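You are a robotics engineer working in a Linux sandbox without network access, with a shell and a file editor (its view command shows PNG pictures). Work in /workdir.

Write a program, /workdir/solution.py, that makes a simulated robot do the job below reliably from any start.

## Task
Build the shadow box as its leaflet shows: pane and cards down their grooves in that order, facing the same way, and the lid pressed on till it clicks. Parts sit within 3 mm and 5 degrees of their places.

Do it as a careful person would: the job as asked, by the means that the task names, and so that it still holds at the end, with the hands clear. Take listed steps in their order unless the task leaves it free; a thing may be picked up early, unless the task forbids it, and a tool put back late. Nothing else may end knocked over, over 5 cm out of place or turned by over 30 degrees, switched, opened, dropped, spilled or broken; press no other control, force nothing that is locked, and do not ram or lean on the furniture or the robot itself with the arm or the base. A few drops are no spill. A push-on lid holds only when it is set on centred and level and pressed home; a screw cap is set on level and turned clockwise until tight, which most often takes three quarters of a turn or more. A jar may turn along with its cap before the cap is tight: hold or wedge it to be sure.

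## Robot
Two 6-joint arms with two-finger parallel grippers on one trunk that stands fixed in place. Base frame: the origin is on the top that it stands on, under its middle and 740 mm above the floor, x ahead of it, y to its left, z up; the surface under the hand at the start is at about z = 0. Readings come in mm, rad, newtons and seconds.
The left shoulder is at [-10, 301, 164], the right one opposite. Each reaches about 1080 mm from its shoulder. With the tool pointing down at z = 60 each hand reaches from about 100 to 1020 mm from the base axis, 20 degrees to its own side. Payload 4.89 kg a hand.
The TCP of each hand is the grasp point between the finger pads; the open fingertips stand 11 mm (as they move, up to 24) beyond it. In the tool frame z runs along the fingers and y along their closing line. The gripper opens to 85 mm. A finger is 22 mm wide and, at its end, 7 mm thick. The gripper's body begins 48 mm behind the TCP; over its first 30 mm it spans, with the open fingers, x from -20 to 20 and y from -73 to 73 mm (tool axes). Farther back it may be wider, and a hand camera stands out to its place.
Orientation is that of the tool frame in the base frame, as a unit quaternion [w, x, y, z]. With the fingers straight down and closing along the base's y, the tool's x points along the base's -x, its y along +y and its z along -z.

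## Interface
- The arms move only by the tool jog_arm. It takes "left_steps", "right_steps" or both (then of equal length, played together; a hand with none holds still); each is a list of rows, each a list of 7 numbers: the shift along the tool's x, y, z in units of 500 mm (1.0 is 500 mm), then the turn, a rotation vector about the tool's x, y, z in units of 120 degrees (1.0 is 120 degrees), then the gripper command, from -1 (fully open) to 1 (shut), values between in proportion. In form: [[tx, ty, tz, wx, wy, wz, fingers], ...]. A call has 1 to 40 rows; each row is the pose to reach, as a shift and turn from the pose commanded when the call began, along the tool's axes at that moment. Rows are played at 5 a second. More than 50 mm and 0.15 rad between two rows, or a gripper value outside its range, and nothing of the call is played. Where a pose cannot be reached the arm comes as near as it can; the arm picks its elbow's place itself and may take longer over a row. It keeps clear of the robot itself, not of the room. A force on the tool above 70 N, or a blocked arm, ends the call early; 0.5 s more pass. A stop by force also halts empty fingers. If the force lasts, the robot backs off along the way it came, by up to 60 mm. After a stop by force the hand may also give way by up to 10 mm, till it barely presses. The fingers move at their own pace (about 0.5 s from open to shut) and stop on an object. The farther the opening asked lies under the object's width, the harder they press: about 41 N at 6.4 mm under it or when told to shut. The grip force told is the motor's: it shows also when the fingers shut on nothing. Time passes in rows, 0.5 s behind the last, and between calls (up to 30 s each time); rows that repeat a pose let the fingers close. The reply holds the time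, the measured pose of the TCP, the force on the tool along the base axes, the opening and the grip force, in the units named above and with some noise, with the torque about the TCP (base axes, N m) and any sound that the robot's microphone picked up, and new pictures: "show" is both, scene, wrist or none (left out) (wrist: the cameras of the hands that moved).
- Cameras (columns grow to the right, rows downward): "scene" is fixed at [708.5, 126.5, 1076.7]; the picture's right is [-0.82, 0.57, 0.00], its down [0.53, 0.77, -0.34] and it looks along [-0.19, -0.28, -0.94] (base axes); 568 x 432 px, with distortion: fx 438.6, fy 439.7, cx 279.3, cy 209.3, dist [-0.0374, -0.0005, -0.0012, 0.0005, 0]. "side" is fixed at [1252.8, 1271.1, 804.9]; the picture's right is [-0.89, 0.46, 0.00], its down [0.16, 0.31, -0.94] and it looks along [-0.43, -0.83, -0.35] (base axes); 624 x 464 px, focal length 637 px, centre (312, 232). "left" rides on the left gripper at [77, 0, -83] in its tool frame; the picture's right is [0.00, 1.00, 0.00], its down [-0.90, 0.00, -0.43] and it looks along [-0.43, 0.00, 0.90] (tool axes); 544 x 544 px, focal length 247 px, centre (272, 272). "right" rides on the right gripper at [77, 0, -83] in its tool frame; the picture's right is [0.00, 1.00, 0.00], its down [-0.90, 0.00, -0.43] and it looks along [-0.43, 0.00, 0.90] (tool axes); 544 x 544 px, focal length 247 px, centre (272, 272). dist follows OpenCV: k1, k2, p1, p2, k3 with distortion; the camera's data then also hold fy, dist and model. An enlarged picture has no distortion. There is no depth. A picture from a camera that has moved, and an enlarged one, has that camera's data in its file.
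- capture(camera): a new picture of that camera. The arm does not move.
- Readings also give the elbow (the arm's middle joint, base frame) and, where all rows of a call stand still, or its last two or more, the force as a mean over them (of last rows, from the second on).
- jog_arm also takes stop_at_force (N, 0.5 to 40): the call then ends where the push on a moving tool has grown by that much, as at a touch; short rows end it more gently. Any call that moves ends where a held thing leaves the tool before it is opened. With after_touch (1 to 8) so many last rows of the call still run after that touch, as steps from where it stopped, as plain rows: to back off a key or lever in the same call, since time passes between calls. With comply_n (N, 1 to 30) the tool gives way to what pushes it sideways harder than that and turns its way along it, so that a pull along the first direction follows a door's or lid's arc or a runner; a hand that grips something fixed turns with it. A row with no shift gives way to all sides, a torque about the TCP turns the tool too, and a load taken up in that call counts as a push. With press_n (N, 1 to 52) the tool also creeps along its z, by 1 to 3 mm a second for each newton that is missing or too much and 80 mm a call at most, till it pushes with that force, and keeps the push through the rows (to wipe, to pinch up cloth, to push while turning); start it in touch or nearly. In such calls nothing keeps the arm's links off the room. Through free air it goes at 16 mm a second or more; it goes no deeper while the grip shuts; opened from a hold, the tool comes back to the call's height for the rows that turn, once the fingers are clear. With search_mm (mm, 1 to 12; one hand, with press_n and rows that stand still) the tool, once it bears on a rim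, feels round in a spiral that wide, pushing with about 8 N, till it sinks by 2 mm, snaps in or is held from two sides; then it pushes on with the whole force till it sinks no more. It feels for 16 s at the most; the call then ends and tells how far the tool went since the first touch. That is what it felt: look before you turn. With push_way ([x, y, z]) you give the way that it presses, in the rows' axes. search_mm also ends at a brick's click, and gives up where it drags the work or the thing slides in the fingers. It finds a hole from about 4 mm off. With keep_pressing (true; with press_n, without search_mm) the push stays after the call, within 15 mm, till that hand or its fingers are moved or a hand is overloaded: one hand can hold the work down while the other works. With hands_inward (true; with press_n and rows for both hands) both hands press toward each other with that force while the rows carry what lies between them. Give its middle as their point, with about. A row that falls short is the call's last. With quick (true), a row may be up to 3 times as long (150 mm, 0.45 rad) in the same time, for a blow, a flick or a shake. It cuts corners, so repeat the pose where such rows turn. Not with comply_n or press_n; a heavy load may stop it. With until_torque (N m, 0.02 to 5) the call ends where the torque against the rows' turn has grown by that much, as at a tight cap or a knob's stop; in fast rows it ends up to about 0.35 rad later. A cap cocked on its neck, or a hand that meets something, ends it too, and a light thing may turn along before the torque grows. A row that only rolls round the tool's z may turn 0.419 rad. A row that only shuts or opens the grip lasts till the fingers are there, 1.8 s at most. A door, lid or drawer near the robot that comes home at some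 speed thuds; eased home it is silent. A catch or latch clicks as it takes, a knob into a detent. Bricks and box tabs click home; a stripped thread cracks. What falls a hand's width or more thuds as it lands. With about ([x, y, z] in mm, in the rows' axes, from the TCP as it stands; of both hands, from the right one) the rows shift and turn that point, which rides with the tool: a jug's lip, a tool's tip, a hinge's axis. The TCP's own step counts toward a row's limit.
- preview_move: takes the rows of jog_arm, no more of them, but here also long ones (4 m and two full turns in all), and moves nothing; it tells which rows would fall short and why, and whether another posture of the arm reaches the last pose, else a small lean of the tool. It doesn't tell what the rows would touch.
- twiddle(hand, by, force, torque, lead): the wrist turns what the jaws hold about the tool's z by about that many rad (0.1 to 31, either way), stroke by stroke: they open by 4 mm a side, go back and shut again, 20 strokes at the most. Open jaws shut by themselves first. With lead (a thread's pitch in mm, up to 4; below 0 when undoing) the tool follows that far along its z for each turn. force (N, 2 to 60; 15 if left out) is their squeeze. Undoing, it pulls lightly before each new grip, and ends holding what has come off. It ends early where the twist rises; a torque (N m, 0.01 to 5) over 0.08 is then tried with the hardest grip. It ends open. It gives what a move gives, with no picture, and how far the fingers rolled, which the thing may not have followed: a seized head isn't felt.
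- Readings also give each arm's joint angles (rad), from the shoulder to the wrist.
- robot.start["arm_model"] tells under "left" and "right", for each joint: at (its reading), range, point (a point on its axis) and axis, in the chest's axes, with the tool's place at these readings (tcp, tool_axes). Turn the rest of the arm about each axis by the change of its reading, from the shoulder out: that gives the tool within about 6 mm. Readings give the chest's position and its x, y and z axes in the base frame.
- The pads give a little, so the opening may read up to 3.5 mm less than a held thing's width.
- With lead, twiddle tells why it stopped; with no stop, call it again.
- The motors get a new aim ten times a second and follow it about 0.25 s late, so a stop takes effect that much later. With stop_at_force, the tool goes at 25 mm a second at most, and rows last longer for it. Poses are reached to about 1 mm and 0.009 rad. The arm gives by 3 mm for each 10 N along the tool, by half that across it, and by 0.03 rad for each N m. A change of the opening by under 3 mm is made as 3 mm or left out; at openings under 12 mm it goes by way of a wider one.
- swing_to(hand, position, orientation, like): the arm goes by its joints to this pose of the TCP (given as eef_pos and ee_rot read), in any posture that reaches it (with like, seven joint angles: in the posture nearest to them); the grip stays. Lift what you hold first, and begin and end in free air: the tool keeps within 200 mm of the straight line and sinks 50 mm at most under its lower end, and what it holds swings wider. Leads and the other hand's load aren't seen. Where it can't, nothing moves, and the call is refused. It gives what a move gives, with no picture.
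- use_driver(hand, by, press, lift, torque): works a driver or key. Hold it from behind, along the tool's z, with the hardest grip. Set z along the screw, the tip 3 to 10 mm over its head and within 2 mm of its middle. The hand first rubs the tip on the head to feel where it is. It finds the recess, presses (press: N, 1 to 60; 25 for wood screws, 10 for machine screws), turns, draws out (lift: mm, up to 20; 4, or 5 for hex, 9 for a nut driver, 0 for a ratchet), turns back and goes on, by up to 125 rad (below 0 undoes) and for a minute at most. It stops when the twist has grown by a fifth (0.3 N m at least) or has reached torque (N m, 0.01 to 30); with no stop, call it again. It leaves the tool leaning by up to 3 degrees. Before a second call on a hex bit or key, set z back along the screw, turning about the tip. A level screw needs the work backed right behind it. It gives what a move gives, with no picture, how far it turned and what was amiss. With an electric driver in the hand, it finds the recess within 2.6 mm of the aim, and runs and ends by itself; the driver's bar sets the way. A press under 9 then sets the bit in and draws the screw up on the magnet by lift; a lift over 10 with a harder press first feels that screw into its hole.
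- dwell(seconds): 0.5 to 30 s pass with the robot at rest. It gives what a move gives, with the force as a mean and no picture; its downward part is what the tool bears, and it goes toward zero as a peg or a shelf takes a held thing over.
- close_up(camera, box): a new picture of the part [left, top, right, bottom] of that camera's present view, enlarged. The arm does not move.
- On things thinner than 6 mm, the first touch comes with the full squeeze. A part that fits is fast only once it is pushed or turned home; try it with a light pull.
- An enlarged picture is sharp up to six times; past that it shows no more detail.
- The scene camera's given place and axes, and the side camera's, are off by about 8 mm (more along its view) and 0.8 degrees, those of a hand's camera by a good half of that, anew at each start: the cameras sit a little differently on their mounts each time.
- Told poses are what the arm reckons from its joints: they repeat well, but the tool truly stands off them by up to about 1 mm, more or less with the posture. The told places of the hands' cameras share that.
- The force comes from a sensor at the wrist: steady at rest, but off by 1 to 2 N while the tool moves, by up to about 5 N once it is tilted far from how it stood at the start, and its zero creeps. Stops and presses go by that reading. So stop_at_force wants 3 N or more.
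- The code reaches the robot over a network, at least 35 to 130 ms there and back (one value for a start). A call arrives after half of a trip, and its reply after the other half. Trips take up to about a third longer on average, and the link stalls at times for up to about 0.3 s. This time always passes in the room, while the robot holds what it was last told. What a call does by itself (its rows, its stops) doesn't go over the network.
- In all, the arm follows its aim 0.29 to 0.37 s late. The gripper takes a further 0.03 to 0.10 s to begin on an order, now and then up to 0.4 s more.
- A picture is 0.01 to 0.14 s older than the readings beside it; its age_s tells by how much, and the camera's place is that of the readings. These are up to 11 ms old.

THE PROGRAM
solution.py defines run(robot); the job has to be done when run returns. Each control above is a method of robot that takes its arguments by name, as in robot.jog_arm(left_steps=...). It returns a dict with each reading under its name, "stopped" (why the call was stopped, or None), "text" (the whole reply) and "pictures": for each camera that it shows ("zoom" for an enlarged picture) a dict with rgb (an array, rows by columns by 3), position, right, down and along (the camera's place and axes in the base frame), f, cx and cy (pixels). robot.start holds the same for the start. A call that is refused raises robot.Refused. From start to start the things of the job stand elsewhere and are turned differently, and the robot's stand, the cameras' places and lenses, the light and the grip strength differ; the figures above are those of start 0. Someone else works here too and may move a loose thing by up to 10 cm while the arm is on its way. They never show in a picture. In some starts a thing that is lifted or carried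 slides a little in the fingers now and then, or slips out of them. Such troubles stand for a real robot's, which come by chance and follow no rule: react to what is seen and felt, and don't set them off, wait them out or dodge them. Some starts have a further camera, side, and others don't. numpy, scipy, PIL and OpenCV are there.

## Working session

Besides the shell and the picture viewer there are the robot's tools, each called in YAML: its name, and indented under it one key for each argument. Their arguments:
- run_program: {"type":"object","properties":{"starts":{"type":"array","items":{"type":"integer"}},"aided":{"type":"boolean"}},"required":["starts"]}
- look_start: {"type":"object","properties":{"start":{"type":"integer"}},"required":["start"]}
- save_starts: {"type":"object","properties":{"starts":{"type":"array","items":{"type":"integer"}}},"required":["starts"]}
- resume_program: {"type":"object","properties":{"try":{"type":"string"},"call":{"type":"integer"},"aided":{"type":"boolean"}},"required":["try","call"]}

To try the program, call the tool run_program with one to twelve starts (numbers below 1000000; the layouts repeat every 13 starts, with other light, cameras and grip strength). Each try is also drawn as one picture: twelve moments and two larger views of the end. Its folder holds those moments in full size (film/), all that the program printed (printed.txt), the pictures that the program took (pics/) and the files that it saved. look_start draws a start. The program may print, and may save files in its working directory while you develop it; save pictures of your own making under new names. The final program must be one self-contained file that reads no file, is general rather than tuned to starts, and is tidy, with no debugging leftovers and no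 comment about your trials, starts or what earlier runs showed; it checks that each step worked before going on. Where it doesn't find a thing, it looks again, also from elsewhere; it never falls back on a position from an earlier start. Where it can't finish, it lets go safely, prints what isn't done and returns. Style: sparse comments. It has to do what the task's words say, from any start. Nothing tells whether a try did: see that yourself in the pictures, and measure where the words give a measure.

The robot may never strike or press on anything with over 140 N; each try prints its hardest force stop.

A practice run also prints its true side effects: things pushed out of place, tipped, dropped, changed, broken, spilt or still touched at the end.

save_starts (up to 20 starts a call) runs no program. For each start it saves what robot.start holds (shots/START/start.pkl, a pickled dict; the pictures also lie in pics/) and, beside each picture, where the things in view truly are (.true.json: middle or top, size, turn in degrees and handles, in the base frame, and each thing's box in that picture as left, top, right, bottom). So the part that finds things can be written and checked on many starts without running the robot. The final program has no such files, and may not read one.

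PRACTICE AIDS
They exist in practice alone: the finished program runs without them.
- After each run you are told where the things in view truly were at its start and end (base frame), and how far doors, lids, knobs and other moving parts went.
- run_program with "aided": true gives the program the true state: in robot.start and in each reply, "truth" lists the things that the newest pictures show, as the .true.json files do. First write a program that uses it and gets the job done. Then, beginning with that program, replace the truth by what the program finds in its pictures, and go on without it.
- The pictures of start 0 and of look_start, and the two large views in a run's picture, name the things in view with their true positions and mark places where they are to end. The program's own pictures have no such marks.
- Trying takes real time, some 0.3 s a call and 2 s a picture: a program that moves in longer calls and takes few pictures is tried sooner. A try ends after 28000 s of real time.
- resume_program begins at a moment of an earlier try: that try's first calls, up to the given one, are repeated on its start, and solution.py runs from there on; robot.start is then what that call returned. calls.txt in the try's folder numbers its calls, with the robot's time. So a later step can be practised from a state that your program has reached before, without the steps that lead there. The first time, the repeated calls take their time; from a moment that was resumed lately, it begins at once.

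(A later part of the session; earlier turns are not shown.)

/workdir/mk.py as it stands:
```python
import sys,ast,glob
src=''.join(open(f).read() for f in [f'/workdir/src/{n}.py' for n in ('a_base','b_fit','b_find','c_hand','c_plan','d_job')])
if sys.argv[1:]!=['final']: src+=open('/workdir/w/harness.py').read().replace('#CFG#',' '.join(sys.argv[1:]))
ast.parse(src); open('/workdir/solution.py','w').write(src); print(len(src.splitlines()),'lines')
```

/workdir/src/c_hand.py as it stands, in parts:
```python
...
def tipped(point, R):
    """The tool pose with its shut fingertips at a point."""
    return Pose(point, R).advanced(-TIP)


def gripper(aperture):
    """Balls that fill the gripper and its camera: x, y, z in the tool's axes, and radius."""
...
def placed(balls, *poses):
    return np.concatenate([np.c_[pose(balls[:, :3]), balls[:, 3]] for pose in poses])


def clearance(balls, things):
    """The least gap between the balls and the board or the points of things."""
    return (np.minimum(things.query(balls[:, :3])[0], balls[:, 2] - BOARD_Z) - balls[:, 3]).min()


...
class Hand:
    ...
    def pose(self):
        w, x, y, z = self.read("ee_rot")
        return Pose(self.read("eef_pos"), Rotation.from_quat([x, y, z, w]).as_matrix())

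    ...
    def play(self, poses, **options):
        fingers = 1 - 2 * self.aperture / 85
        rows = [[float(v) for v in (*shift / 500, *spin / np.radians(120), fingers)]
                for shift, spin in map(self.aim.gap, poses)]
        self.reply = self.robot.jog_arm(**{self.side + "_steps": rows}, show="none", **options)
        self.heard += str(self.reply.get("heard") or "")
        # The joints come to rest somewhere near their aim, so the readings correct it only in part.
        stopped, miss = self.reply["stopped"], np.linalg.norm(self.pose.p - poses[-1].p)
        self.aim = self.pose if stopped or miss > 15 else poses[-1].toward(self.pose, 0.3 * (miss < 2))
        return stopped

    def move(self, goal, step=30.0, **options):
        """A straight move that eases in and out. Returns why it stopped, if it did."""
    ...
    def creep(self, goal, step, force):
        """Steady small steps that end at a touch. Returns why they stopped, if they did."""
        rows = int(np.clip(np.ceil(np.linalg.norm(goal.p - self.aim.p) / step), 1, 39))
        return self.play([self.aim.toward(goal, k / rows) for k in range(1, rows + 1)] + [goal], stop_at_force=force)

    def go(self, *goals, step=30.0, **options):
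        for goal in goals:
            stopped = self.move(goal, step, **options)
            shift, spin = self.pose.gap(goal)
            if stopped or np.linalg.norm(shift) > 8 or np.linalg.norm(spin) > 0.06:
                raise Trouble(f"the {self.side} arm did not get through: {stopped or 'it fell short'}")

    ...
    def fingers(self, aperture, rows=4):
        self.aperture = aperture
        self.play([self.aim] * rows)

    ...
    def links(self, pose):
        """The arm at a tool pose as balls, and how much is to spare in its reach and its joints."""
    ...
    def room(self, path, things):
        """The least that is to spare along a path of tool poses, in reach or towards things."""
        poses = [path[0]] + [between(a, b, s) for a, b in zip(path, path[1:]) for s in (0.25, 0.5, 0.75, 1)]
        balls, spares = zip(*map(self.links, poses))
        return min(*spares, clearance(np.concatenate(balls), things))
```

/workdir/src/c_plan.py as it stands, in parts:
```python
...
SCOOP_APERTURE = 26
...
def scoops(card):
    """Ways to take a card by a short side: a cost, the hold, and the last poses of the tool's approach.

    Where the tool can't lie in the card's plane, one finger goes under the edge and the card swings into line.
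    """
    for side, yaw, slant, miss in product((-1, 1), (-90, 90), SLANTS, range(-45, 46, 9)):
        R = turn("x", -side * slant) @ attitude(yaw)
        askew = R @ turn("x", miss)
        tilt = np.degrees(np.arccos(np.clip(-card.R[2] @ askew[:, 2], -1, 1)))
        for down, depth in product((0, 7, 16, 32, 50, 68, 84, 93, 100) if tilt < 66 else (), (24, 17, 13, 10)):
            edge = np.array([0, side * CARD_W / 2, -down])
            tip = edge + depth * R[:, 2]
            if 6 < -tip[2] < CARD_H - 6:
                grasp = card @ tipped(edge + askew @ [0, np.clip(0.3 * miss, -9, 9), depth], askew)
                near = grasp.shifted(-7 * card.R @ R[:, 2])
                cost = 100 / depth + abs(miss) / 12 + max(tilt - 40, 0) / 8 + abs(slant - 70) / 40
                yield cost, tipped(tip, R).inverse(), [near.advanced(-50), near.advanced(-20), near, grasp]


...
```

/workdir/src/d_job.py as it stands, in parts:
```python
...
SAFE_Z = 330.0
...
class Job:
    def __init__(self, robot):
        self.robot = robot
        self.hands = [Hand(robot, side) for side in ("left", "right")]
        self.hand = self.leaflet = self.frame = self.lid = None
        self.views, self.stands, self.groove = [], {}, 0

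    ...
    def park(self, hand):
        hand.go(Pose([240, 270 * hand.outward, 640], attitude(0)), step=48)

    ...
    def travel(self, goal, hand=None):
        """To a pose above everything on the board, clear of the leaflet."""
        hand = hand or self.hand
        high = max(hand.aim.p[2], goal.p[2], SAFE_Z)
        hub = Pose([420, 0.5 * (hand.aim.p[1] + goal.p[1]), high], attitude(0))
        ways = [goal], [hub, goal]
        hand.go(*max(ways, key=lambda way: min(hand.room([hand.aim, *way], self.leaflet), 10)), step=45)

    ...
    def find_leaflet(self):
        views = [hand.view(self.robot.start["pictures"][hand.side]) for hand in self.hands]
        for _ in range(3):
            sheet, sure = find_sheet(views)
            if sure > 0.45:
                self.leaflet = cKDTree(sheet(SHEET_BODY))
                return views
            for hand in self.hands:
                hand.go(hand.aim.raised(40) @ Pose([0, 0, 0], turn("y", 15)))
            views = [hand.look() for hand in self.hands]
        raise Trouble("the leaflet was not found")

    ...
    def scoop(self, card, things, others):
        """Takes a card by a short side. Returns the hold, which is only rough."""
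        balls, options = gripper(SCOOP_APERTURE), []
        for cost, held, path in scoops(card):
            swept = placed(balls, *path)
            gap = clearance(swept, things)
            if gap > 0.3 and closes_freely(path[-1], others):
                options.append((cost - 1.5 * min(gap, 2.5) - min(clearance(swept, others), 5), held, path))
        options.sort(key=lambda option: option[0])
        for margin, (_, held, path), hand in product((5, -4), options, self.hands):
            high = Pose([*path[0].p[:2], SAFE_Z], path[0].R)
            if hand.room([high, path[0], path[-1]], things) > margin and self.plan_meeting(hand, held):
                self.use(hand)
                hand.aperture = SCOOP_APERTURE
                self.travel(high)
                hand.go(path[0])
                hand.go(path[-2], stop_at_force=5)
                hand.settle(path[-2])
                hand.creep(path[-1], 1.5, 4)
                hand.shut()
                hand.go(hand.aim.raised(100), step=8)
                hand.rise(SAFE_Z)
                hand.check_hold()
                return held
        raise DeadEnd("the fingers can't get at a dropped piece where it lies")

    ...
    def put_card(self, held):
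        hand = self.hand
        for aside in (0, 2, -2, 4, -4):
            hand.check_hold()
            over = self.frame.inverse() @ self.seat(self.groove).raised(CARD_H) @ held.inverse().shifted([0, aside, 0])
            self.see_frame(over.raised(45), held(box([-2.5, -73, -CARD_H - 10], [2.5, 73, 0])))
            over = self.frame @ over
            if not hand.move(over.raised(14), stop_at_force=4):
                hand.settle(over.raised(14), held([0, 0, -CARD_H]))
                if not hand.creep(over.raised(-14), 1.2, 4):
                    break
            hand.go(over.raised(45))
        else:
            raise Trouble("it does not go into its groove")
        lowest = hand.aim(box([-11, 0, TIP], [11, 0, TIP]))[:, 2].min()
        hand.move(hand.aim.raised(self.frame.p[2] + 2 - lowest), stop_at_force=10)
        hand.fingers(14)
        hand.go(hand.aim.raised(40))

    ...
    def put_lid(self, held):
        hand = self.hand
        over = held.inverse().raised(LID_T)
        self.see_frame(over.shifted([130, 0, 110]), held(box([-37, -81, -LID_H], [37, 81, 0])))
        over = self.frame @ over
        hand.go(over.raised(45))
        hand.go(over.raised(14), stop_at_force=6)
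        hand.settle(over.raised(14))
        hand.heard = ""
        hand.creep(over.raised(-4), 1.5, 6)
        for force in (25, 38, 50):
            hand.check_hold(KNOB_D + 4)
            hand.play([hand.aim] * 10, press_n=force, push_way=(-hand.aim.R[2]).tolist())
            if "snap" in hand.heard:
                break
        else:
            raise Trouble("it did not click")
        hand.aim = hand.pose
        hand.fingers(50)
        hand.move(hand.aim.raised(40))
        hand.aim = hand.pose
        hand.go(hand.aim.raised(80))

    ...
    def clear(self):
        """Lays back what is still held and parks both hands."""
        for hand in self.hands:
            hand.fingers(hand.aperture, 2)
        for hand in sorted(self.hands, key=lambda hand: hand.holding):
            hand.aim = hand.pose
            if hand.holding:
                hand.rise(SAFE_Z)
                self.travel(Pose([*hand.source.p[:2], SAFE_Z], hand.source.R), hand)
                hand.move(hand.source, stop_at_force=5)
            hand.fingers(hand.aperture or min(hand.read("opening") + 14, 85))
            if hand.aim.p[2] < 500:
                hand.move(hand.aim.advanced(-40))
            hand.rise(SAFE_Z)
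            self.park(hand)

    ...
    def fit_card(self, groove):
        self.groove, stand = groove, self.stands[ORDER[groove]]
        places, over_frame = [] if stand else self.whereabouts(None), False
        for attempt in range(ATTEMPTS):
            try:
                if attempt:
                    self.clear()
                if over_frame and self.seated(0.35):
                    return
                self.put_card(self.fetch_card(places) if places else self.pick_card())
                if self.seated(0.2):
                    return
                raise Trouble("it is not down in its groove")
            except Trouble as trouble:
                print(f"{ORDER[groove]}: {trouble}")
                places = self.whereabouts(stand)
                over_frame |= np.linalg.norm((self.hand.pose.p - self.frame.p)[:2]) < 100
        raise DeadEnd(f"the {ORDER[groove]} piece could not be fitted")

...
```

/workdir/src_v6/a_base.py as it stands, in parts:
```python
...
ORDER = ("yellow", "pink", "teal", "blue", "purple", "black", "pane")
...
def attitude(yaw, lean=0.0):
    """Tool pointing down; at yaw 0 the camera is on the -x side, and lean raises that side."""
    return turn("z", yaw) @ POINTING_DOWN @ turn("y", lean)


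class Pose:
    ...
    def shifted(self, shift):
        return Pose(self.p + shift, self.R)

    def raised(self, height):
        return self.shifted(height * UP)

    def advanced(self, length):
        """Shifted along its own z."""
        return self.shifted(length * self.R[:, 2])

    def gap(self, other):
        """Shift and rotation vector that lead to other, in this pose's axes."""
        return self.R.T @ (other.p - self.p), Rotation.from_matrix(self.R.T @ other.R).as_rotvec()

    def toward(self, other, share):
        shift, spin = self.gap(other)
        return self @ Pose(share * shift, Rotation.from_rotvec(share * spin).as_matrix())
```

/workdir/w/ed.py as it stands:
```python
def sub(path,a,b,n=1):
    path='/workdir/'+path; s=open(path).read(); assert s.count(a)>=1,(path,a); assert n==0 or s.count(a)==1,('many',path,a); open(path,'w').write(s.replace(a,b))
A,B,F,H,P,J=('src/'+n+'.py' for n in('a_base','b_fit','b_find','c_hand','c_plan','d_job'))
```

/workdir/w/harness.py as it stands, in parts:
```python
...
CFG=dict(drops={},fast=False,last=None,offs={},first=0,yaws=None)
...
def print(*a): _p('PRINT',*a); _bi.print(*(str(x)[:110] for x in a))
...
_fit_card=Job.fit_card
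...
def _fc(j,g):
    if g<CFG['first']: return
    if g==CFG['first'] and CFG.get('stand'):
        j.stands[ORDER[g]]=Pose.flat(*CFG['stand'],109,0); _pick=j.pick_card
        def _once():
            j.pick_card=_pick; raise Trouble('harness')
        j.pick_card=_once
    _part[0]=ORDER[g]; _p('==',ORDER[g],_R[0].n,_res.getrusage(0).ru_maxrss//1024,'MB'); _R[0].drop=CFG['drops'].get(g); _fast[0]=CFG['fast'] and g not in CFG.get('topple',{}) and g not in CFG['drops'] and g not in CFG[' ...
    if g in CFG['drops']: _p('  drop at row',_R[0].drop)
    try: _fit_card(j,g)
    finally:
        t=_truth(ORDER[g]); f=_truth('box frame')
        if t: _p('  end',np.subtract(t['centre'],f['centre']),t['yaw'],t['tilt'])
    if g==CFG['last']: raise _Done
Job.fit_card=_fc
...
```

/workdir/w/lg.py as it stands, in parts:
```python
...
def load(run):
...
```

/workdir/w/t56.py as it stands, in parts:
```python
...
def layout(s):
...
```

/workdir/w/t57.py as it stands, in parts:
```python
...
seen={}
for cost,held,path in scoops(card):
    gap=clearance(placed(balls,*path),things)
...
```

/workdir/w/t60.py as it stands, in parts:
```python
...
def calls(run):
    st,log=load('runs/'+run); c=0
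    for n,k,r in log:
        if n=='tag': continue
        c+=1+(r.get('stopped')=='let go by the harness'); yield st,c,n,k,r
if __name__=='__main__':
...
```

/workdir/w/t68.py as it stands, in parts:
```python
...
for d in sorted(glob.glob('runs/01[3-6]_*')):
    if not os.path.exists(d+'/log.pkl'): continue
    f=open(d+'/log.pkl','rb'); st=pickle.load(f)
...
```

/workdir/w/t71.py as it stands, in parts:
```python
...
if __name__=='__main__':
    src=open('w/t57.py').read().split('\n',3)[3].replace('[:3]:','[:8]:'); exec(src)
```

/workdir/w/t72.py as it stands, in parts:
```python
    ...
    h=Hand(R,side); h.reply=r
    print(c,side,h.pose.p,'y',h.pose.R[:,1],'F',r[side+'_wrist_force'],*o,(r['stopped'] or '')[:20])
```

View /workdir/w/m.png

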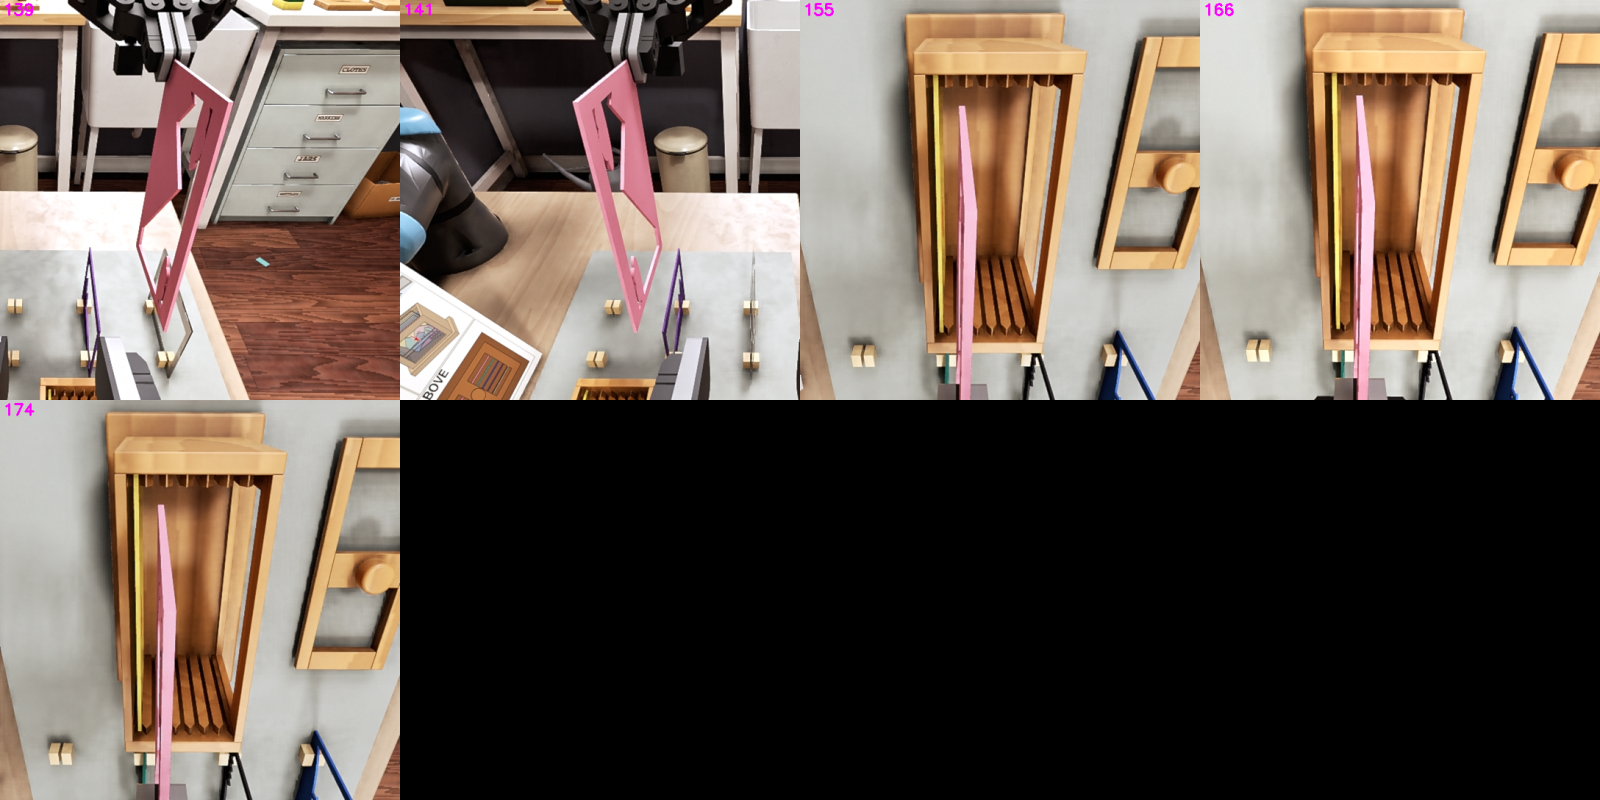

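```bash
cd /workdir && export PYTHONPATH=$PYTHONPATH:w && cat > w/t73.py <<'E'
"""chain the rows: commanded against measured"""
from t60 import *
import pickle,glob,os
def raw(run):
    f=open('runs/'+run+'/log.pkl','rb'); st=pickle.load(f); log=[]
    while True:
        try: n,k,a=pickle.load(f)
        except Exception: break
        if a: a.pop('pictures',None)
        log.append((n,k,a))
    return st,log
for run in sys.argv[1:]:
    st,log=raw(run); c=0
    class R: start=st
    H={s:Hand(R,s) for s in('left','right')}; was={'left':0,'right':0}
    for n,k,r in log:
        if n=='tag': continue
        c+=1+(r.get('stopped')=='let go by the harness')
        if n!='jog_arm': continue
        side=[x for x in k if x.endswith('_steps')][0][:-6]; h=H[side]; row=np.array(k[side+'_steps'][-1]); h.reply=r
        goal=h.aim@Pose(row[:3]*500,Rotation.from_rotvec(row[3:6]*np.radians(120)).as_matrix()); miss=np.linalg.norm(h.pose.p-goal.p)
        h.aim=h.pose if r['stopped'] or miss>15 else goal.toward(h.pose,0.3*(miss<2))
        bad=not r['stopped'] and 2<=miss<=15
        if bad and not was[side]: print(run,c,side,len(k[side+'_steps']),h.pose.p,'miss',h.pose.p-goal.p,'F',r[side+'_wrist_force'],[x for x in k if x not in('show',side+'_steps')],r['text'][:100].replace('\n',' ') if 'short' in r['text'] else '')
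        if was[side] and not bad: print('    until',c)
        was[side]=bad
E
python3 w/t73.py 021_start214 021_start209 021_start220 020_start215 020_start219 014_start130 014_start131 014_start133
```

```text
021_start214 203 right 22 [ 237.2 -271.   638.8] miss [-2.8 -1.  -1.2] F [0.6, 0.1, -0.7] [] 
    until 204
021_start214 206 right 21 [ 238.  -270.8  638.5] miss [-2.  -0.8 -1.5] F [0.9, 0.2, -0.5] [] 
    until 236
021_start214 279 right 21 [ 241.4 -272.2  640. ] miss [ 1.33 -1.77 -0.06] F [0.3, 0.2, -0.8] [] 
    until 280
021_start214 324 left 14 [239.5 269.  642.1] miss [-0.5 -1.   2.1] F [-1.4, 0.3, 0.4] [] 
    until 343
021_start220 165 left 24 [242.8 270.3 641.2] miss [2.61 0.29 1.  ] F [0.0, -0.7, 0.5] [] 
020_start215 360 left 22 [238.8 272.7 638.7] miss [-0.78  2.44 -1.08] F [0.0, 0.2, 0.0] [] 
    until 364
020_start215 417 right 4 [ 514.  -294.5  128.2] miss [-3.57 -1.56  7.  ] F [-16.7, -6.7, 22.5] [] 
    until 423
020_start215 429 right 21 [ 242.5 -269.   641.3] miss [2.5 1.  1.3] F [-0.4, -0.3, 0.0] [] 
    until 430
020_start215 497 left 21 [241.6 271.8 640.5] miss [1.26 1.66 0.31] F [0.1, -0.8, 0.0] [] 
    until 501
020_start219 246 left 23 [242.8 269.3 642.5] miss [ 2.36 -0.8   2.24] F [1.3, -0.7, 0.5] [] 
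    until 265
020_start219 275 left 29 [490.5 179.8 369.6] miss [ 0.49 -1.35  1.41] F [-2.3, -4.2, 3.0] [] 
    until 286
020_start219 459 left 22 [238.9 272.  639.3] miss [-1.    1.77 -0.61] F [1.0, -0.1, -0.4] [] 
    until 463
014_start130 258 left 4 [444.6 -50.5 190.7] miss [ -0.28   0.33 -11.28] F [0.0, 0.3, -0.2] [] 
014_start131 89 right 21 [ 242.3 -269.6  641.3] miss [2.3 0.4 1.3] F [0.0, 0.2, 0.1] [] 
    until 90
014_start131 230 left 21 [238.5 268.6 640.6] miss [-1.5 -1.4  0.6] F [0.1, 0.0, 0.6] [] 
    until 234
014_start131 254 left 21 [238.7 268.  640.7] miss [-1.3 -2.   0.7] F [0.2, 0.6, 0.4] [] 
    until 274
014_start131 291 left 4 [445.1 -50.1 191.2] miss [ -0.02  -0.09 -10.59] F [0.0, 0.6, 0.1] [] 
014_start133 138 left 21 [237.9 268.6 639. ] miss [-2.1 -1.4 -1. ] F [-0.1, 0.0, -0.1] [] 
    until 158
014_start133 282 left 4 [445.3 100.3 191. ] miss [ -0.1    0.08 -11.23] F [-0.2, 0.1, 0.2] [] 
```

```bash
cd /workdir && export PYTHONPATH=$PYTHONPATH:w && cat > w/t74.py <<'E'
from t60 import *
np.set_printoptions(precision=2,suppress=True)
run,a,b=sys.argv[1],int(sys.argv[2]),int(sys.argv[3]); H=None
for st,c,n,k,r in calls(run):
    class R: start=st
    H=H or {s:Hand(R,s) for s in('left','right')}
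    if n!='jog_arm': continue
    side=[x for x in k if x.endswith('_steps')][0][:-6]; h=H[side]; row=np.array(k[side+'_steps'][-1]); h.reply=r
    goal=h.aim@Pose(row[:3]*500,Rotation.from_rotvec(row[3:6]*np.radians(120)).as_matrix()); miss=np.linalg.norm(h.pose.p-goal.p)
    h.aim=h.pose if r['stopped'] or miss>15 else goal.toward(h.pose,0.3*(miss<2))
    if a<=c<=b: print(c,side,len(k[side+'_steps']),'row',row[:3]*500,row[3:6]*120,'goal',goal.p,'miss',h.pose.p-goal.p,np.degrees(goal.R@goal.gap(h.pose)[1]),'q',r[side+'_joint angles'])
E
python3 w/t74.py 021_start214 142 176
```

```text
142 right 7 row [  5.01 -73.83  76.01] [-0.01  4.16 -0.5 ] goal [491.44  18.13 319.3 ] miss [-0.14 -0.73 -0.  ] [-0.19 -0.02 -0.33] q [0.159, 0.152, 0.0, 2.094, 2.756, 0.328, 2.093]
143 right 4 row [ 6.6  -0.   37.42] [0. 0. 0.] goal [491.35  55.69 315.24] miss [ 0.15 -0.49 -0.44] [-0.14 -0.02 -0.23] q [0.239, 0.244, 0.0, 2.042, 2.978, 0.372, 2.286]
144 right 2 row [0. 0. 0.] [0. 0. 0.] goal [491.39  55.54 315.11] miss [ 0.11 -0.44 -0.31] [-0.09 -0.01 -0.16] q [0.239, 0.244, 0.0, 2.042, 2.978, 0.372, 2.286]
145 right 2 row [0. 0. 0.] [0. 0. 0.] goal [491.43  55.41 315.01] miss [ 0.07 -0.31 -0.21] [-0.07 -0.01 -0.11] q [0.239, 0.244, 0.0, 2.042, 2.978, 0.372, 2.286]
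146 right 2 row [0. 0. 0.] [0. 0. 0.] goal [491.45  55.32 314.95] miss [ 0.05 -0.22 -0.15] [-0.05 -0.01 -0.08] q [0.239, 0.244, 0.0, 2.042, 2.978, 0.372, 2.286]
147 right 2 row [0. 0. 0.] [0. 0. 0.] goal [491.46  55.25 314.9 ] miss [ 0.04 -0.15 -0.1 ] [-0.03 -0.   -0.06] q [0.239, 0.244, 0.0, 2.042, 2.978, 0.372, 2.286]
148 right 2 row [0. 0. 0.] [0. 0. 0.] goal [491.47  55.21 314.87] miss [ 0.03 -0.11 -0.07] [-0.02 -0.   -0.04] q [0.239, 0.244, 0.0, 2.042, 2.978, 0.372, 2.286]
149 right 2 row [0. 0. 0.] [0. 0. 0.] goal [491.48  55.17 314.85] miss [ 0.02 -0.07 -0.05] [-0.02 -0.   -0.03] q [0.239, 0.244, 0.0, 2.042, 2.978, 0.372, 2.286]
150 right 4 row [0. 0. 0.] [0. 0. 0.] goal [491.49  55.15 314.84] miss [-0.09 -0.05 -0.04] [-0.06 -0.05  0.05] q [0.239, 0.244, 0.0, 2.042, 2.974, 0.372, 2.283]
151 left 4 row [0. 0. 0.] [0. 0. 0.] goal [490.   174.51 375.12] miss [ 0.1  -0.11  0.18] [ 0.12 -0.2   0.11] q [-0.276, -0.14, 0.0, 1.883, 1.115, 0.438, -2.253]
152 left 6 row [  0.   0. -90.] [0. 0. 0.] goal [489.8  259.01 406.05] miss [-0.   -0.01 -0.25] [ 0.04 -0.09  0.14] q [-0.468, -0.099, 0.0, 1.724, 0.74, 0.572, -2.543]
153 left 26 row [-216.43 -249.14  -91.51] [-54.1   54.45 -77.59] goal [240. 270. 640.] miss [0.5 0.6 0.1] [-0.11  0.11 -0.11] q [0.08, -0.333, 0.0, 0.963, 0.63, 1.569, 0.079]
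154 right 20 row [-56.34 -64.27 -41.15] [  0.1  -84.64   0.45] goal [427.54  -0.09 271.67] miss [ 0.46 -0.21  0.23] [ 0.38  0.05 -0.1 ] q [0.672, 0.211, 0.0, 1.508, 1.607, 1.716, 2.258]
156 right 3 row [ 5.46  0.39 30.06] [-0.05 -0.   -0.25] goal [428.19  -0.43 241.19] miss [-0.19  0.33 -0.39] [ 0.34 -0.    0.17] q [0.674, 0.225, 0.0, 1.573, 1.686, 1.716, 2.251]
157 right 2 row [0. 0. 0.] [0. 0. 0.] goal [428.14  -0.33 241.07] miss [-0.14  0.23 -0.27] [ 0.24 -0.    0.12] q [0.674, 0.225, 0.0, 1.573, 1.686, 1.716, 2.251]
158 right 2 row [0. 0. 0.] [0. 0. 0.] goal [428.09  -0.26 240.99] miss [-0.09  0.16 -0.19] [ 0.17 -0.    0.08] q [0.674, 0.225, 0.0, 1.573, 1.686, 1.716, 2.251]
159 right 2 row [0. 0. 0.] [0. 0. 0.] goal [428.07  -0.21 240.93] miss [-0.07  0.11 -0.13] [ 0.12 -0.    0.06] q [0.674, 0.225, 0.0, 1.573, 1.686, 1.716, 2.251]
160 right 2 row [0. 0. 0.] [0. 0. 0.] goal [428.05  -0.18 240.89] miss [-0.05  0.08 -0.09] [ 0.08 -0.    0.04] q [0.674, 0.225, 0.0, 1.573, 1.686, 1.716, 2.251]
161 right 2 row [0. 0. 0.] [0. 0. 0.] goal [428.03  -0.16 240.87] miss [-0.03  0.06 -0.07] [ 0.06 -0.    0.03] q [0.674, 0.225, 0.0, 1.573, 1.686, 1.716, 2.251]
162 right 2 row [0. 0. 0.] [0. 0. 0.] goal [428.02  -0.14 240.85] miss [-0.02  0.04 -0.05] [ 0.04 -0.    0.02] q [0.674, 0.225, 0.0, 1.573, 1.686, 1.716, 2.251]
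163 right 25 row [ 5.1  -0.09 27.53] [0. 0. 0.] goal [428.04  -0.13 212.83] miss [ 0.16  0.53 14.67] [-0.13 -0.    0.01] q [0.674, 0.234, 0.0, 1.595, 1.717, 1.717, 2.253]
164 right 4 row [ -6.66  -0.18 -45.14] [ 0.04  0.15 -0.08] goal [427.82   2.18 273.09] miss [-0.12 -0.68  0.21] [-0.23  0.03 -0.08] q [0.677, 0.215, 0.0, 1.501, 1.6, 1.717, 2.255]
165 right 2 row [ 2.18  0.04 -0.34] [-0.01  0.07 -0.02] goal [427.83   4.18 273.09] miss [-0.03 -0.18  0.11] [-0.23  0.03 -0.08] q [0.679, 0.22, 0.0, 1.496, 1.6, 1.717, 2.258]
167 right 3 row [ 5.98 -0.3  30.47] [0.   0.07 0.04] goal [427.62   4.43 242.08] miss [-0.32 -0.03 -0.18] [-0.23  0.03 -0.02] q [0.681, 0.234, 0.0, 1.56, 1.677, 1.717, 2.258]
168 right 2 row [-0.    0.1  -0.05] [-0.01  0.07 -0.  ] goal [427.62   4.43 242.08] miss [-0.32 -0.13 -0.08] [-0.23  0.03 -0.02] q [0.681, 0.234, 0.0, 1.559, 1.677, 1.717, 2.258]
169 right 2 row [ 0.03  0.1  -0.03] [-0.01  0.07 -0.  ] goal [427.62   4.43 242.08] miss [-0.32 -0.03 -0.08] [-0.23  0.03 -0.02] q [0.681, 0.234, 0.0, 1.56, 1.677, 1.717, 2.258]
170 right 2 row [ 0.    0.1  -0.02] [-0.01  0.07 -0.  ] goal [427.62   4.43 242.08] miss [-0.32 -0.23 -0.18] [ 0.27 -0.29  0.09] q [0.679, 0.229, 0.0, 1.567, 1.689, 1.714, 2.257]
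171 right 25 row [ 5.11 -0.04 27.47] [ 0.09 -0.08  0.01] goal [427.62   4.43 214.08] miss [ 0.08 -0.23 12.52] [ 0.27 -0.29  0.09] q [0.679, 0.237, 0.0, 1.595, 1.726, 1.714, 2.257]
172 right 4 row [ -8.02   0.31 -45.78] [ 0.3  -0.27  0.04] goal [427.62   4.43 273.08] miss [ 0.28 -0.03 -0.28] [0.1  0.52 0.02] q [0.677, 0.222, 0.0, 1.492, 1.595, 1.71, 2.255]
173 right 2 row [-3.94 -0.09  0.64] [-0.15 -0.03  0.03] goal [427.61   0.43 273.08] miss [0.59 0.17 0.02] [-0.15  0.11 -0.02] q [0.674, 0.215, 0.0, 1.501, 1.6, 1.717, 2.253]
175 right 3 row [ 5.43  0.04 30.8 ] [-0.04  0.04 -0.06] goal [427.92   0.19 241.82] miss [0.28 0.41 0.58] [-0.15 -0.06 -0.07] q [0.674, 0.227, 0.0, 1.566, 1.677, 1.717, 2.253]
176 right 25 row [ 5.03 -0.19 27.72] [ 0.01  0.04 -0.02] goal [427.92   0.19 213.82] miss [ 0.38  0.81 12.88] [-0.23  0.03 -0.08] q [0.675, 0.237, 0.0, 1.593, 1.716, 1.717, 2.253]
```

```bash
cd /workdir && export PYTHONPATH=$PYTHONPATH:w && python3 - <<'E'
from ed import *
sub(H,"self.aim = self.pose if stopped or miss > 15 else poses[-1].toward(self.pose, 0.3 * (miss < 2))","self.aim = self.pose if stopped or miss > 2 else poses[-1].toward(self.pose, 0.3)")
sub(J,'''        hand.aim = hand.pose
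        hand.fingers(50)
        hand.move(hand.aim.raised(40))
        hand.aim = hand.pose
''','''        hand.fingers(50)
        hand.move(hand.aim.raised(40))
''')
sub(J,'''            hand.aim = hand.pose
            if hand.holding:''','''            if hand.holding:''')
sub(J,"hand.go(Pose([240, 270 * hand.outward, 640], attitude(0)), step=48)","hand.go(Pose([350, 265 * hand.outward, 760], attitude(0, -40)), step=48)")
sub(J,"(0, 2, -2, 4, -4)","(0, 1.2, -1.2, 3, -3, 5, -5)")
sub(P,'''    """Ways to take a card by a short side: a cost, the hold, and the last poses of the tool's approach.

    Where the tool can't lie in the card's plane, one finger goes under the edge and the card swings into line.
''','''    """Ways to take a card by a short side: a cost, the hold, the tool's approach, and the pose in which it shuts.

    Where the tool can't lie in the card's plane, one finger goes under the edge and the card swings into line.
    The tool shuts where both fingers meet the card together, so that neither pushes it away.
''')
sub(P,'''                grasp = card @ tipped(edge + askew @ [0, np.clip(0.3 * miss, -9, 9), depth], askew)
                near = grasp.shifted(-7 * card.R @ R[:, 2])
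''','''                offset = np.clip(0.3 * miss, -9, 9)
                even = np.clip(depth * np.tan(np.radians(miss)) / 2, offset - 4.5, offset + 4.5)
                grasp, bite = (card @ tipped(edge + askew @ [0, y, depth], askew) for y in (offset, even))
                near = grasp.shifted(-7 * card.R @ R[:, 2])
''')
sub(P,"near.advanced(-20), near, grasp]\n","near.advanced(-20), near, grasp], bite\n")
sub(J,"for cost, held, path in scoops(card):","for cost, held, path, bite in scoops(card):")
sub(J,'''                options.append((cost - 1.5 * min(gap, 2.5) - min(clearance(swept, others), 5), held, path))
''','''                cost += sum(5 for old in self.scooped if np.linalg.norm(held.p - old.p) < 15)
                options.append((cost - 1.5 * min(gap, 2.5) - min(clearance(swept, others), 5), held, path, bite))
''')
sub(J,"for margin, (_, held, path), hand in","for margin, (_, held, path, bite), hand in")
sub(J,'''                hand.aperture = SCOOP_APERTURE
''','''                self.scooped.append(held)
                hand.aperture = SCOOP_APERTURE
''')
sub(J,'''                hand.creep(path[-1], 1.5, 4)
''','''                hand.creep(path[-1], 1.5, 4)
                hand.fingers(SCOOP_APERTURE - 9)
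                hand.creep(bite, 1.5, 4)
''')
sub(J,"self.views, self.stands, self.groove = [], {}, 0","self.views, self.stands, self.groove, self.scooped = [], {}, 0, []")
sub(J,"        self.groove, stand = groove, self.stands[ORDER[groove]]\n","        self.groove, self.scooped, stand = groove, [], self.stands[ORDER[groove]]\n")
sub('w/t57.py',"for cost,held,path in","for cost,held,path,_ in")
E
cat > w/t75.py <<'E'
from t56 import *
j=layout(1)
for h in j.hands:
    P=Pose([350,265*h.outward,760],attitude(0,-40)); L,sp=h.links(P); G=placed(gripper(85),P)
    print(P.R[:,2],'spare',sp,'leaf',h.room([P],j.leaflet),'cap',L[11],'elbow',L[36],'knuckle',L[59],'wrist',L[71],'low',(G[:,2]-G[:,3]).min())
    P=Pose([240,270*h.outward,640],attitude(0)); L,sp=h.links(P); print('old',sp,h.room([P],j.leaflet),L[11])
E
python3 w/t75.py
```

```text
[ 0.64  0.   -0.77] spare 78.32790765388881 leaf 78.32790765388881 cap [ 34.37 243.74 164.1   62.  ] elbow [-87.47 441.26 562.16  48.  ] knuckle [118.31 276.03 881.5   62.  ] wrist [194.45 265.   945.38  56.  ] low 735.4135534266957
old 76.20054295268926 76.20054295268926 [ 44.72 242.55 164.1   62.  ]
[ 0.64  0.   -0.77] spare 78.29987622071928 leaf 25.681850562789208 cap [  34.14 -243.97  164.1    62.  ] elbow [ -87.31 -441.63  562.21   48.  ] knuckle [ 118.32 -276.13  881.5    62.  ] wrist [ 194.45 -265.    945.38   56.  ] low 735.4135534266957
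old 76.18064886373134 18.413053892852133 [  44.54 -242.76  164.1    62.  ]
```

```bash
cd /workdir && export PYTHONPATH=$PYTHONPATH:w && python3 - <<'E'
from ed import *
sub(J,"        high = max(hand.aim.p[2], goal.p[2], SAFE_Z)\n","        high = np.clip(max(hand.aim.p[2], goal.p[2]), SAFE_Z, 520)\n")
sub('w/harness.py','''    try: _fit_card(j,g)
''','''    try: _fit_card(j,g)
    except DeadEnd as e:
        if not CFG.get('goon'): raise
        print('DEAD',ORDER[g],e); j.clear()
''')
E
python3 mk.py "CFG.update(topple=dict(enumerate({1:(1,-1,-1,-1,1,-1,1),2:(-1,1,-1,1,-1,-1,1),6:(1,-1,1,1,1,-1,1),7:(-1,1,1,-1,-1,1,-1),11:(-1,-1,1,1,1,-1,-1),12:(1,1,-1,-1,-1,1,1)}[SEED%13])),goon=True)"
```

```text
1471 lines
```

run_program:
  starts: [209,210,214,220]
  aided: true

```text
start 209: the program ran to its end; ended at 1637 s after 670 calls; force stops 0; side effects: none; picture: runs/022_start209/film.png
truly, at the start (base frame, mm): shadow box frame middle [445.0, -50.0, 70.0], turned 90.0 degrees; white rimmed pane middle [571.0, 170.0, 59.0], turned 90.0 degrees; black scenery card middle [501.0, -270.0, 59.0], turned 90.0 degrees; purple scenery card middle [471.0, 170.0, 59.0], turned 90.0 degrees; blue scenery card middle [580.0, -270.0, 59.0], turned 90.0 degrees; teal scenery card middle [420.0, -270.0, 59.0], turned 90.0 degrees; pink scenery card middle [370.0, 170.0, 59.0], turned 90.0 degrees; yellow scenery card middle [341.0, -270.0, 59.0], turned 90.0 degrees; shadow box lid middle [601.0, -54.0, 26.0], turned -76.0 degrees; shadow box board middle [470.0, -50.0, 13.0], turned 90.0 degrees; shadow box leaflet middle [183.0, -120.0, 133.0], turned 89.0 degrees
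truly, at the end (base frame, mm): shadow box frame middle [445.0, -52.0, 70.0], turned 90.0 degrees; white rimmed pane middle [634.0, 169.0, 10.0], turned 88.0 degrees; black scenery card middle [463.0, -53.0, 73.0], turned 90.0 degrees; purple scenery card middle [454.0, -51.0, 73.0], turned 90.0 degrees; blue scenery card middle [446.0, -53.0, 73.0], turned 90.0 degrees; teal scenery card middle [436.0, -52.0, 73.0], turned 90.0 degrees; pink scenery card middle [428.0, -51.0, 73.0], turned 90.0 degrees; yellow scenery card middle [418.0, -53.0, 73.0], turned 90.0 degrees; shadow box lid middle [445.0, -52.0, 141.0], turned -90.0 degrees
yellow: toppled by the harness
pink: toppled by the harness
teal: toppled by the harness
blue: toppled by the harness
purple: toppled by the harness
purple: the right arm did not get through: stopped in row 10 (right hand): the held thing left the tool; the c
black: toppled by the harness
pane: toppled by the harness
DEAD pane the fingers can't get at a dropped piece where it lies
lid: it did not click
lid: the left arm did not get through: it fell short

start 210: the program ran to its end; ended at 1731 s after 627 calls; force stops 0; side effects: none; picture: runs/022_start210/film.png
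truly, at the start (base frame, mm): shadow box frame middle [445.0, -100.0, 70.0], turned 90.0 degrees; white rimmed pane middle [574.0, 97.0, 59.0], turned 90.0 degrees; black scenery card middle [502.0, -343.0, 59.0], turned 90.0 degrees; purple scenery card middle [474.0, 98.0, 59.0], turned 90.0 degrees; blue scenery card middle [581.0, -343.0, 59.0], turned 90.0 degrees; teal scenery card middle [421.0, -342.0, 59.0], turned 90.0 degrees; pink scenery card middle [373.0, 98.0, 59.0], turned 90.0 degrees; yellow scenery card middle [342.0, -342.0, 59.0], turned 90.0 degrees; shadow box lid middle [599.0, -148.0, 26.0], turned -60.0 degrees; shadow box leaflet middle [180.0, -116.0, 133.0], turned 88.0 degrees; shadow box board middle [472.0, -122.0, 13.0], turned 90.0 degrees
truly, at the end (base frame, mm): shadow box frame middle [445.0, -100.0, 70.0], turned 90.0 degrees; white rimmed pane middle [653.0, 101.0, 7.0], turned 86.0 degrees; black scenery card middle [451.0, -339.0, 26.0], turned 91.0 degrees; purple scenery card middle [454.0, -100.0, 73.0], turned 90.0 degrees; blue scenery card middle [643.0, -343.0, 10.0], turned 88.0 degrees; teal scenery card middle [436.0, -100.0, 73.0], turned 90.0 degrees; pink scenery card middle [427.0, -102.0, 73.0], turned 90.0 degrees; yellow scenery card middle [417.0, -99.0, 73.0], turned 90.0 degrees; shadow box lid middle [445.0, -100.0, 141.0], turned -90.0 degrees
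yellow: toppled by the harness
pink: toppled by the harness
teal: toppled by the harness
teal: the fingers stand too far apart for it
blue: toppled by the harness
DEAD blue the fingers can't get at a dropped piece where it lies
purple: it does not stand in its holder
black: toppled by the harness
black: the left arm did not get through: it fell short
black: the left arm did not get through: it fell short
black: the left arm did not get through: it fell short
black: the left arm did not get through: it fell short
black: the left arm did not get through: it fell short
DEAD black the black piece could not be fitted
pane: toppled by the harness
DEAD pane the fingers can't get at a dropped piece where it lies

start 214: the program ran to its end; ended at 1466 s after 555 calls; force stops 0; side effects: none; picture: runs/022_start214/film.png
truly, at the start (base frame, mm): shadow box frame middle [445.0, 0.0, 70.0], turned 90.0 degrees; white rimmed pane middle [571.0, 220.0, 59.0], turned 90.0 degrees; black scenery card middle [501.0, -220.0, 59.0], turned 90.0 degrees; purple scenery card middle [472.0, 220.0, 59.0], turned 90.0 degrees; blue scenery card middle [580.0, -220.0, 59.0], turned 90.0 degrees; teal scenery card middle [420.0, -220.0, 59.0], turned 90.0 degrees; pink scenery card middle [370.0, 220.0, 59.0], turned 90.0 degrees; yellow scenery card middle [341.0, -220.0, 59.0], turned 90.0 degrees; shadow box lid middle [580.0, 0.0, 26.0], turned 90.0 degrees; shadow box board middle [470.0, 0.0, 13.0], turned 90.0 degrees
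truly, at the end (base frame, mm): shadow box frame middle [445.0, 0.0, 70.0], turned 90.0 degrees; white rimmed pane middle [472.0, 0.0, 73.0], turned 90.0 degrees; black scenery card middle [488.0, -257.0, 12.0], turned 73.0 degrees; purple scenery card middle [454.0, -2.0, 73.0], turned 90.0 degrees; blue scenery card middle [445.0, -1.0, 73.0], turned 90.0 degrees; teal scenery card middle [489.0, -210.0, 10.0], turned 83.0 degrees; pink scenery card middle [427.0, -1.0, 73.0], turned 90.0 degrees; yellow scenery card middle [419.0, 0.0, 73.0], turned 90.0 degrees; shadow box lid middle [445.0, 0.0, 141.0], turned 90.0 degrees
yellow: toppled by the harness
pink: toppled by the harness
teal: toppled by the harness
DEAD teal the fingers can't get at a dropped piece where it lies
blue: toppled by the harness
purple: toppled by the harness
black: toppled by the harness
black: the right arm did not get through: stopped in row 17 (right hand): the held thing left the tool; the co
black: the right arm did not get through: stopped in row 11 (right hand): the held thing left the tool; the co
DEAD black the fingers can't get at a dropped piece where it lies
pane: toppled by the harness

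start 220: the program ran to its end; ended at 1632 s after 662 calls; force stops 0; side effects: none; picture: runs/022_start220/film.png
truly, at the start (base frame, mm): shadow box frame middle [445.0, -100.0, 70.0], turned 90.0 degrees; white rimmed pane middle [582.0, 130.0, 59.0], turned 89.0 degrees; black scenery card middle [506.0, -309.0, 59.0], turned 89.0 degrees; purple scenery card middle [483.0, 132.0, 59.0], turned 89.0 degrees; blue scenery card middle [585.0, -310.0, 59.0], turned 89.0 degrees; teal scenery card middle [425.0, -307.0, 59.0], turned 89.0 degrees; pink scenery card middle [381.0, 133.0, 59.0], turned 89.0 degrees; yellow scenery card middle [346.0, -306.0, 59.0], turned 89.0 degrees; shadow box lid middle [614.0, -38.0, 26.0], turned 88.0 degrees; shadow box leaflet middle [175.0, -77.0, 133.0], turned 90.0 degrees
truly, at the end (base frame, mm): shadow box frame middle [448.0, -101.0, 70.0], turned 91.0 degrees; white rimmed pane middle [475.0, -101.0, 73.0], turned 91.0 degrees; black scenery card middle [466.0, -100.0, 73.0], turned 91.0 degrees; purple scenery card middle [457.0, -102.0, 73.0], turned 91.0 degrees; blue scenery card middle [588.0, -299.0, 10.0], turned 79.0 degrees; teal scenery card middle [439.0, -101.0, 73.0], turned 91.0 degrees; pink scenery card middle [430.0, -102.0, 73.0], turned 91.0 degrees; yellow scenery card middle [421.0, -103.0, 73.0], turned 91.0 degrees; shadow box lid middle [448.0, -101.0, 141.0], turned 91.0 degrees
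yellow: toppled by the harness
pink: toppled by the harness
teal: toppled by the harness
teal: the fingers stand too far apart for it
blue: toppled by the harness
DEAD blue the fingers can't get at a dropped piece where it lies
purple: toppled by the harness
black: toppled by the harness
black: the left arm did not get through: stopped in row 15 (left hand): the held thing left the tool; the comm
pane: toppled by the harness
pane: the left arm did not get through: stopped in row 6 (left hand): the held thing left the tool; the comman
```

```bash
cd /workdir && for s in 209 210 214 220; do echo "### $s"; sed -n '/^==/,$p' runs/022_start$s/log.txt | grep "^==\|lies\|PRINT\|shut\|stop\]\|moved\|topple " | grep -v "toppled by" | cut -c1-150; done > w/o.txt; wc -l w/o.txt; awk '/^###/{print} /^==/{name=$0; buf=""} /lies|shut|PRINT|stop\]|moved/{buf=buf "\n" $0} /PRINT/{print name buf; buf=""}' w/o.txt | cut -c1-140
```

```text
219 w/o.txt
### 209
== purple 349 469 MB
  lies n [-0.0, -0.0, -1.0] up [1.0, 0.0, -0.0] corners [27. 27. 27. 27.]
  shut 392 left [537.6  94.2  42.9] [-0.19, 0.69, -0.7] F [ 0.7  3.8 11.4] open 7.1
  shut 403 right [489.8  70.8 338.7] [-0.0, 0.74, -0.68] F [ 1.4 -1.7  1. ] open 1.6
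   [stop] 407 stopped in row 10 (right hand): the held thing left the tool; the commanded pose is now th [480.7, 44.3, 323.3] [1.1, -1.1, 0.
PRINT purple: the right arm did not get through: stopped in row 10 (right hand): the held thing left the tool; the commanded pose is now the
== pane 550 469 MB
  lies n [0.0, -0.0, -1.0] up [1.0, -0.03, 0.0] corners [12. 12. 12. 12.]
PRINT DEAD pane the fingers can't get at a dropped piece where it lies
== lid 589
   [stop] 606 stopped in row 9 (left hand): the force on the tool changed by as much as was asked; the c [444.6, -51.9, 167.5] [0.7, 0.4, 0.
PRINT lid: it did not click
== lid 589
PRINT lid: the left arm did not get through: it fell short
### 210
== teal 165 462 MB
  lies n [-0.0, -0.0, 1.0] up [-1.0, -0.03, -0.0] corners [24. 24. 25. 24.]
  shut 209 right [ 368.9 -267.    39.5] [0.21, -0.67, -0.71] F [-1.3  1.1  2.6] open 6.8
PRINT teal: the fingers stand too far apart for it
== blue 273 462 MB
  lies n [0.01, -0.0, -1.0] up [1.0, -0.03, 0.01] corners [12. 12. 12. 12.]
PRINT DEAD blue the fingers can't get at a dropped piece where it lies
== purple 305 462 MB
PRINT purple: it does not stand in its holder
== black 368 462 MB
  lies n [-0.03, -0.01, 1.0] up [-1.0, -0.01, -0.03] corners [23. 24. 27. 26.]
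PRINT black: the left arm did not get through: it fell short
== black 368 462 MB
  lies n [-0.03, -0.02, 1.0] up [-1.0, -0.01, -0.03] corners [23. 26. 29. 27.]
PRINT black: the left arm did not get through: it fell short
== black 368 462 MB
  lies n [-0.02, -0.01, 1.0] up [-1.0, -0.01, -0.02] corners [23. 24. 26. 25.]
PRINT black: the left arm did not get through: it fell short
== black 368 462 MB
  lies n [0.0, -0.01, 1.0] up [-1.0, -0.01, 0.0] corners [24. 26. 26. 24.]
PRINT black: the left arm did not get through: it fell short
== black 368 462 MB
  lies n [-0.12, -0.02, 0.99] up [-0.99, -0.01, -0.12] corners [19. 21. 33. 31.]
PRINT black: the left arm did not get through: it fell short
== black 368 462 MB
PRINT DEAD black the black piece could not be fitted
== pane 555 462 MB
  lies n [-0.3, 0.0, -0.95] up [0.95, -0.07, -0.3] corners [-6. -9. 22. 24.]
PRINT DEAD pane the fingers can't get at a dropped piece where it lies
### 214
== teal 167 464 MB
  lies n [0.0, -0.0, -1.0] up [1.0, 0.01, 0.0] corners [28. 28. 28. 28.]
PRINT DEAD teal the fingers can't get at a dropped piece where it lies
== black 360 464 MB
  lies n [-0.0, 0.0, 1.0] up [-1.0, 0.01, -0.0] corners [27. 27. 27. 28.]
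   [moved] 394 shadow box leaflet [182.0, -14.0, 133.0] [191.0, -11.0, 133.0] 89.0 0
  shut 404 right [ 506.8 -295.4   41.9] [-0.61, 0.37, -0.7] F [ 1.2 -1.6  3.2] open 11.2
   [moved] 405 teal scenery card [449.0, -220.0, 26.0] [461.0, -226.0, 71.0] 84.0 59
   [stop] 405 stopped in row 17 (right hand): the held thing left the tool; the commanded pose is now th [506.4, -294.6, 131.7] [0.0, -0.4, 
PRINT black: the right arm did not get through: stopped in row 17 (right hand): the held thing left the tool; the commanded pose is now the 
== black 360 464 MB
   [moved] 410 teal scenery card [461.0, -226.0, 71.0] [467.0, -229.0, 261.0] 82.0 52
   [moved] 412 teal scenery card [467.0, -229.0, 261.0] [465.0, -227.0, 60.0] 82.0 54
   [stop] 412 stopped in row 11 (right hand): the force on the tool changed by as much as was asked; the [506.9, -295.5, 125.4] [0.0, -1.6, 
   [moved] 413 teal scenery card [465.0, -227.0, 60.0] [467.0, -229.0, 58.0] 87.0 47
   [moved] 414 teal scenery card [467.0, -229.0, 58.0] [480.0, -236.0, 26.0] 87.0 90
  lies n [-0.0, 0.0, 1.0] up [-0.99, 0.11, -0.01] corners [27. 27. 28. 28.]
  shut 441 right [ 533.4 -165.9   41.6] [-0.08, -0.71, -0.7] F [ 0.5 -1.4  1.6] open 11.5
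   [moved] 442 teal scenery card [479.0, -239.0, 25.0] [479.0, -234.0, 47.0] 86.0 90
   [stop] 442 stopped in row 11 (right hand): the held thing left the tool; the commanded pose is now th [532.9, -166.4, 91.0] [-0.4, -1.7, 
PRINT black: the right arm did not get through: stopped in row 11 (right hand): the held thing left the tool; the commanded pose is now the 
== black 360 464 MB
   [moved] 447 teal scenery card [479.0, -235.0, 47.0] [480.0, -223.0, 268.0] 86.0 89
   [moved] 449 teal scenery card [481.0, -222.0, 268.0] [482.0, -222.0, 75.0] 86.0 89
   [stop] 449 stopped in row 11 (right hand): the force on the tool changed by as much as was asked; the [534.3, -165.5, 135.7] [0.8, -0.3, 
   [moved] 450 teal scenery card [482.0, -222.0, 75.0] [484.0, -220.0, 64.0] 89.0 76
   [moved] 451 teal scenery card [484.0, -220.0, 64.0] [489.0, -210.0, 10.0] 83.0 90
  lies n [-0.01, 0.0, 1.0] up [-0.96, 0.28, -0.01] corners [11. 11. 12. 12.]
PRINT DEAD black the fingers can't get at a dropped piece where it lies
### 220
== teal 184 497 MB
  lies n [-0.0, -0.0, 1.0] up [-1.0, -0.03, -0.0] corners [24. 24. 25. 24.]
  shut 234 right [ 357.1 -227.9   39. ] [0.2, -0.67, -0.71] F [-1.  -1.6 -0.1] open 7.3
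PRINT teal: the fingers stand too far apart for it
== blue 300 497 MB
  lies n [-0.0, 0.01, 1.0] up [-1.0, 0.01, -0.0] corners [23. 22. 22. 24.]
PRINT DEAD blue the fingers can't get at a dropped piece where it lies
== black 410 497 MB
  lies n [0.07, 0.01, -1.0] up [1.0, 0.0, 0.07] corners [33. 34. 28. 27.]
   [moved] 448 blue scenery card [560.0, -310.0, 26.0] [559.0, -313.0, 26.0] 91.0 90
   [moved] 449 blue scenery card [559.0, -313.0, 26.0] [556.0, -316.0, 27.0] 91.0 90
   [moved] 451 blue scenery card [556.0, -316.0, 26.0] [554.0, -319.0, 29.0] 91.0 93
  shut 451 left [ 603.8 -233.1   44. ] [-0.37, -0.71, -0.6] F [ 0.2 -3.   2.5] open 7.3
   [moved] 452 blue scenery card [554.0, -319.0, 29.0] [562.0, -308.0, 63.0] 96.0 109
   [stop] 452 stopped in row 15 (left hand): the held thing left the tool; the commanded pose is now the [603.4, -233.0, 121.9] [0.2, -1.2, 
PRINT black: the left arm did not get through: stopped in row 15 (left hand): the held thing left the tool; the commanded pose is now the me
== pane 518 497 MB
  lies n [1.0, -0.01, 0.05] up [-0.05, 0.0, 1.0] corners [108. 108.   8.   8.]
   [stop] 565 stopped in row 6 (left hand): the held thing left the tool; the commanded pose is now the  [511.8, -18.7, 292.2] [0.4, -1.0, 1
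PRINT pane: the left arm did not get through: stopped in row 6 (left hand): the held thing left the tool; the commanded pose is now the meas
```

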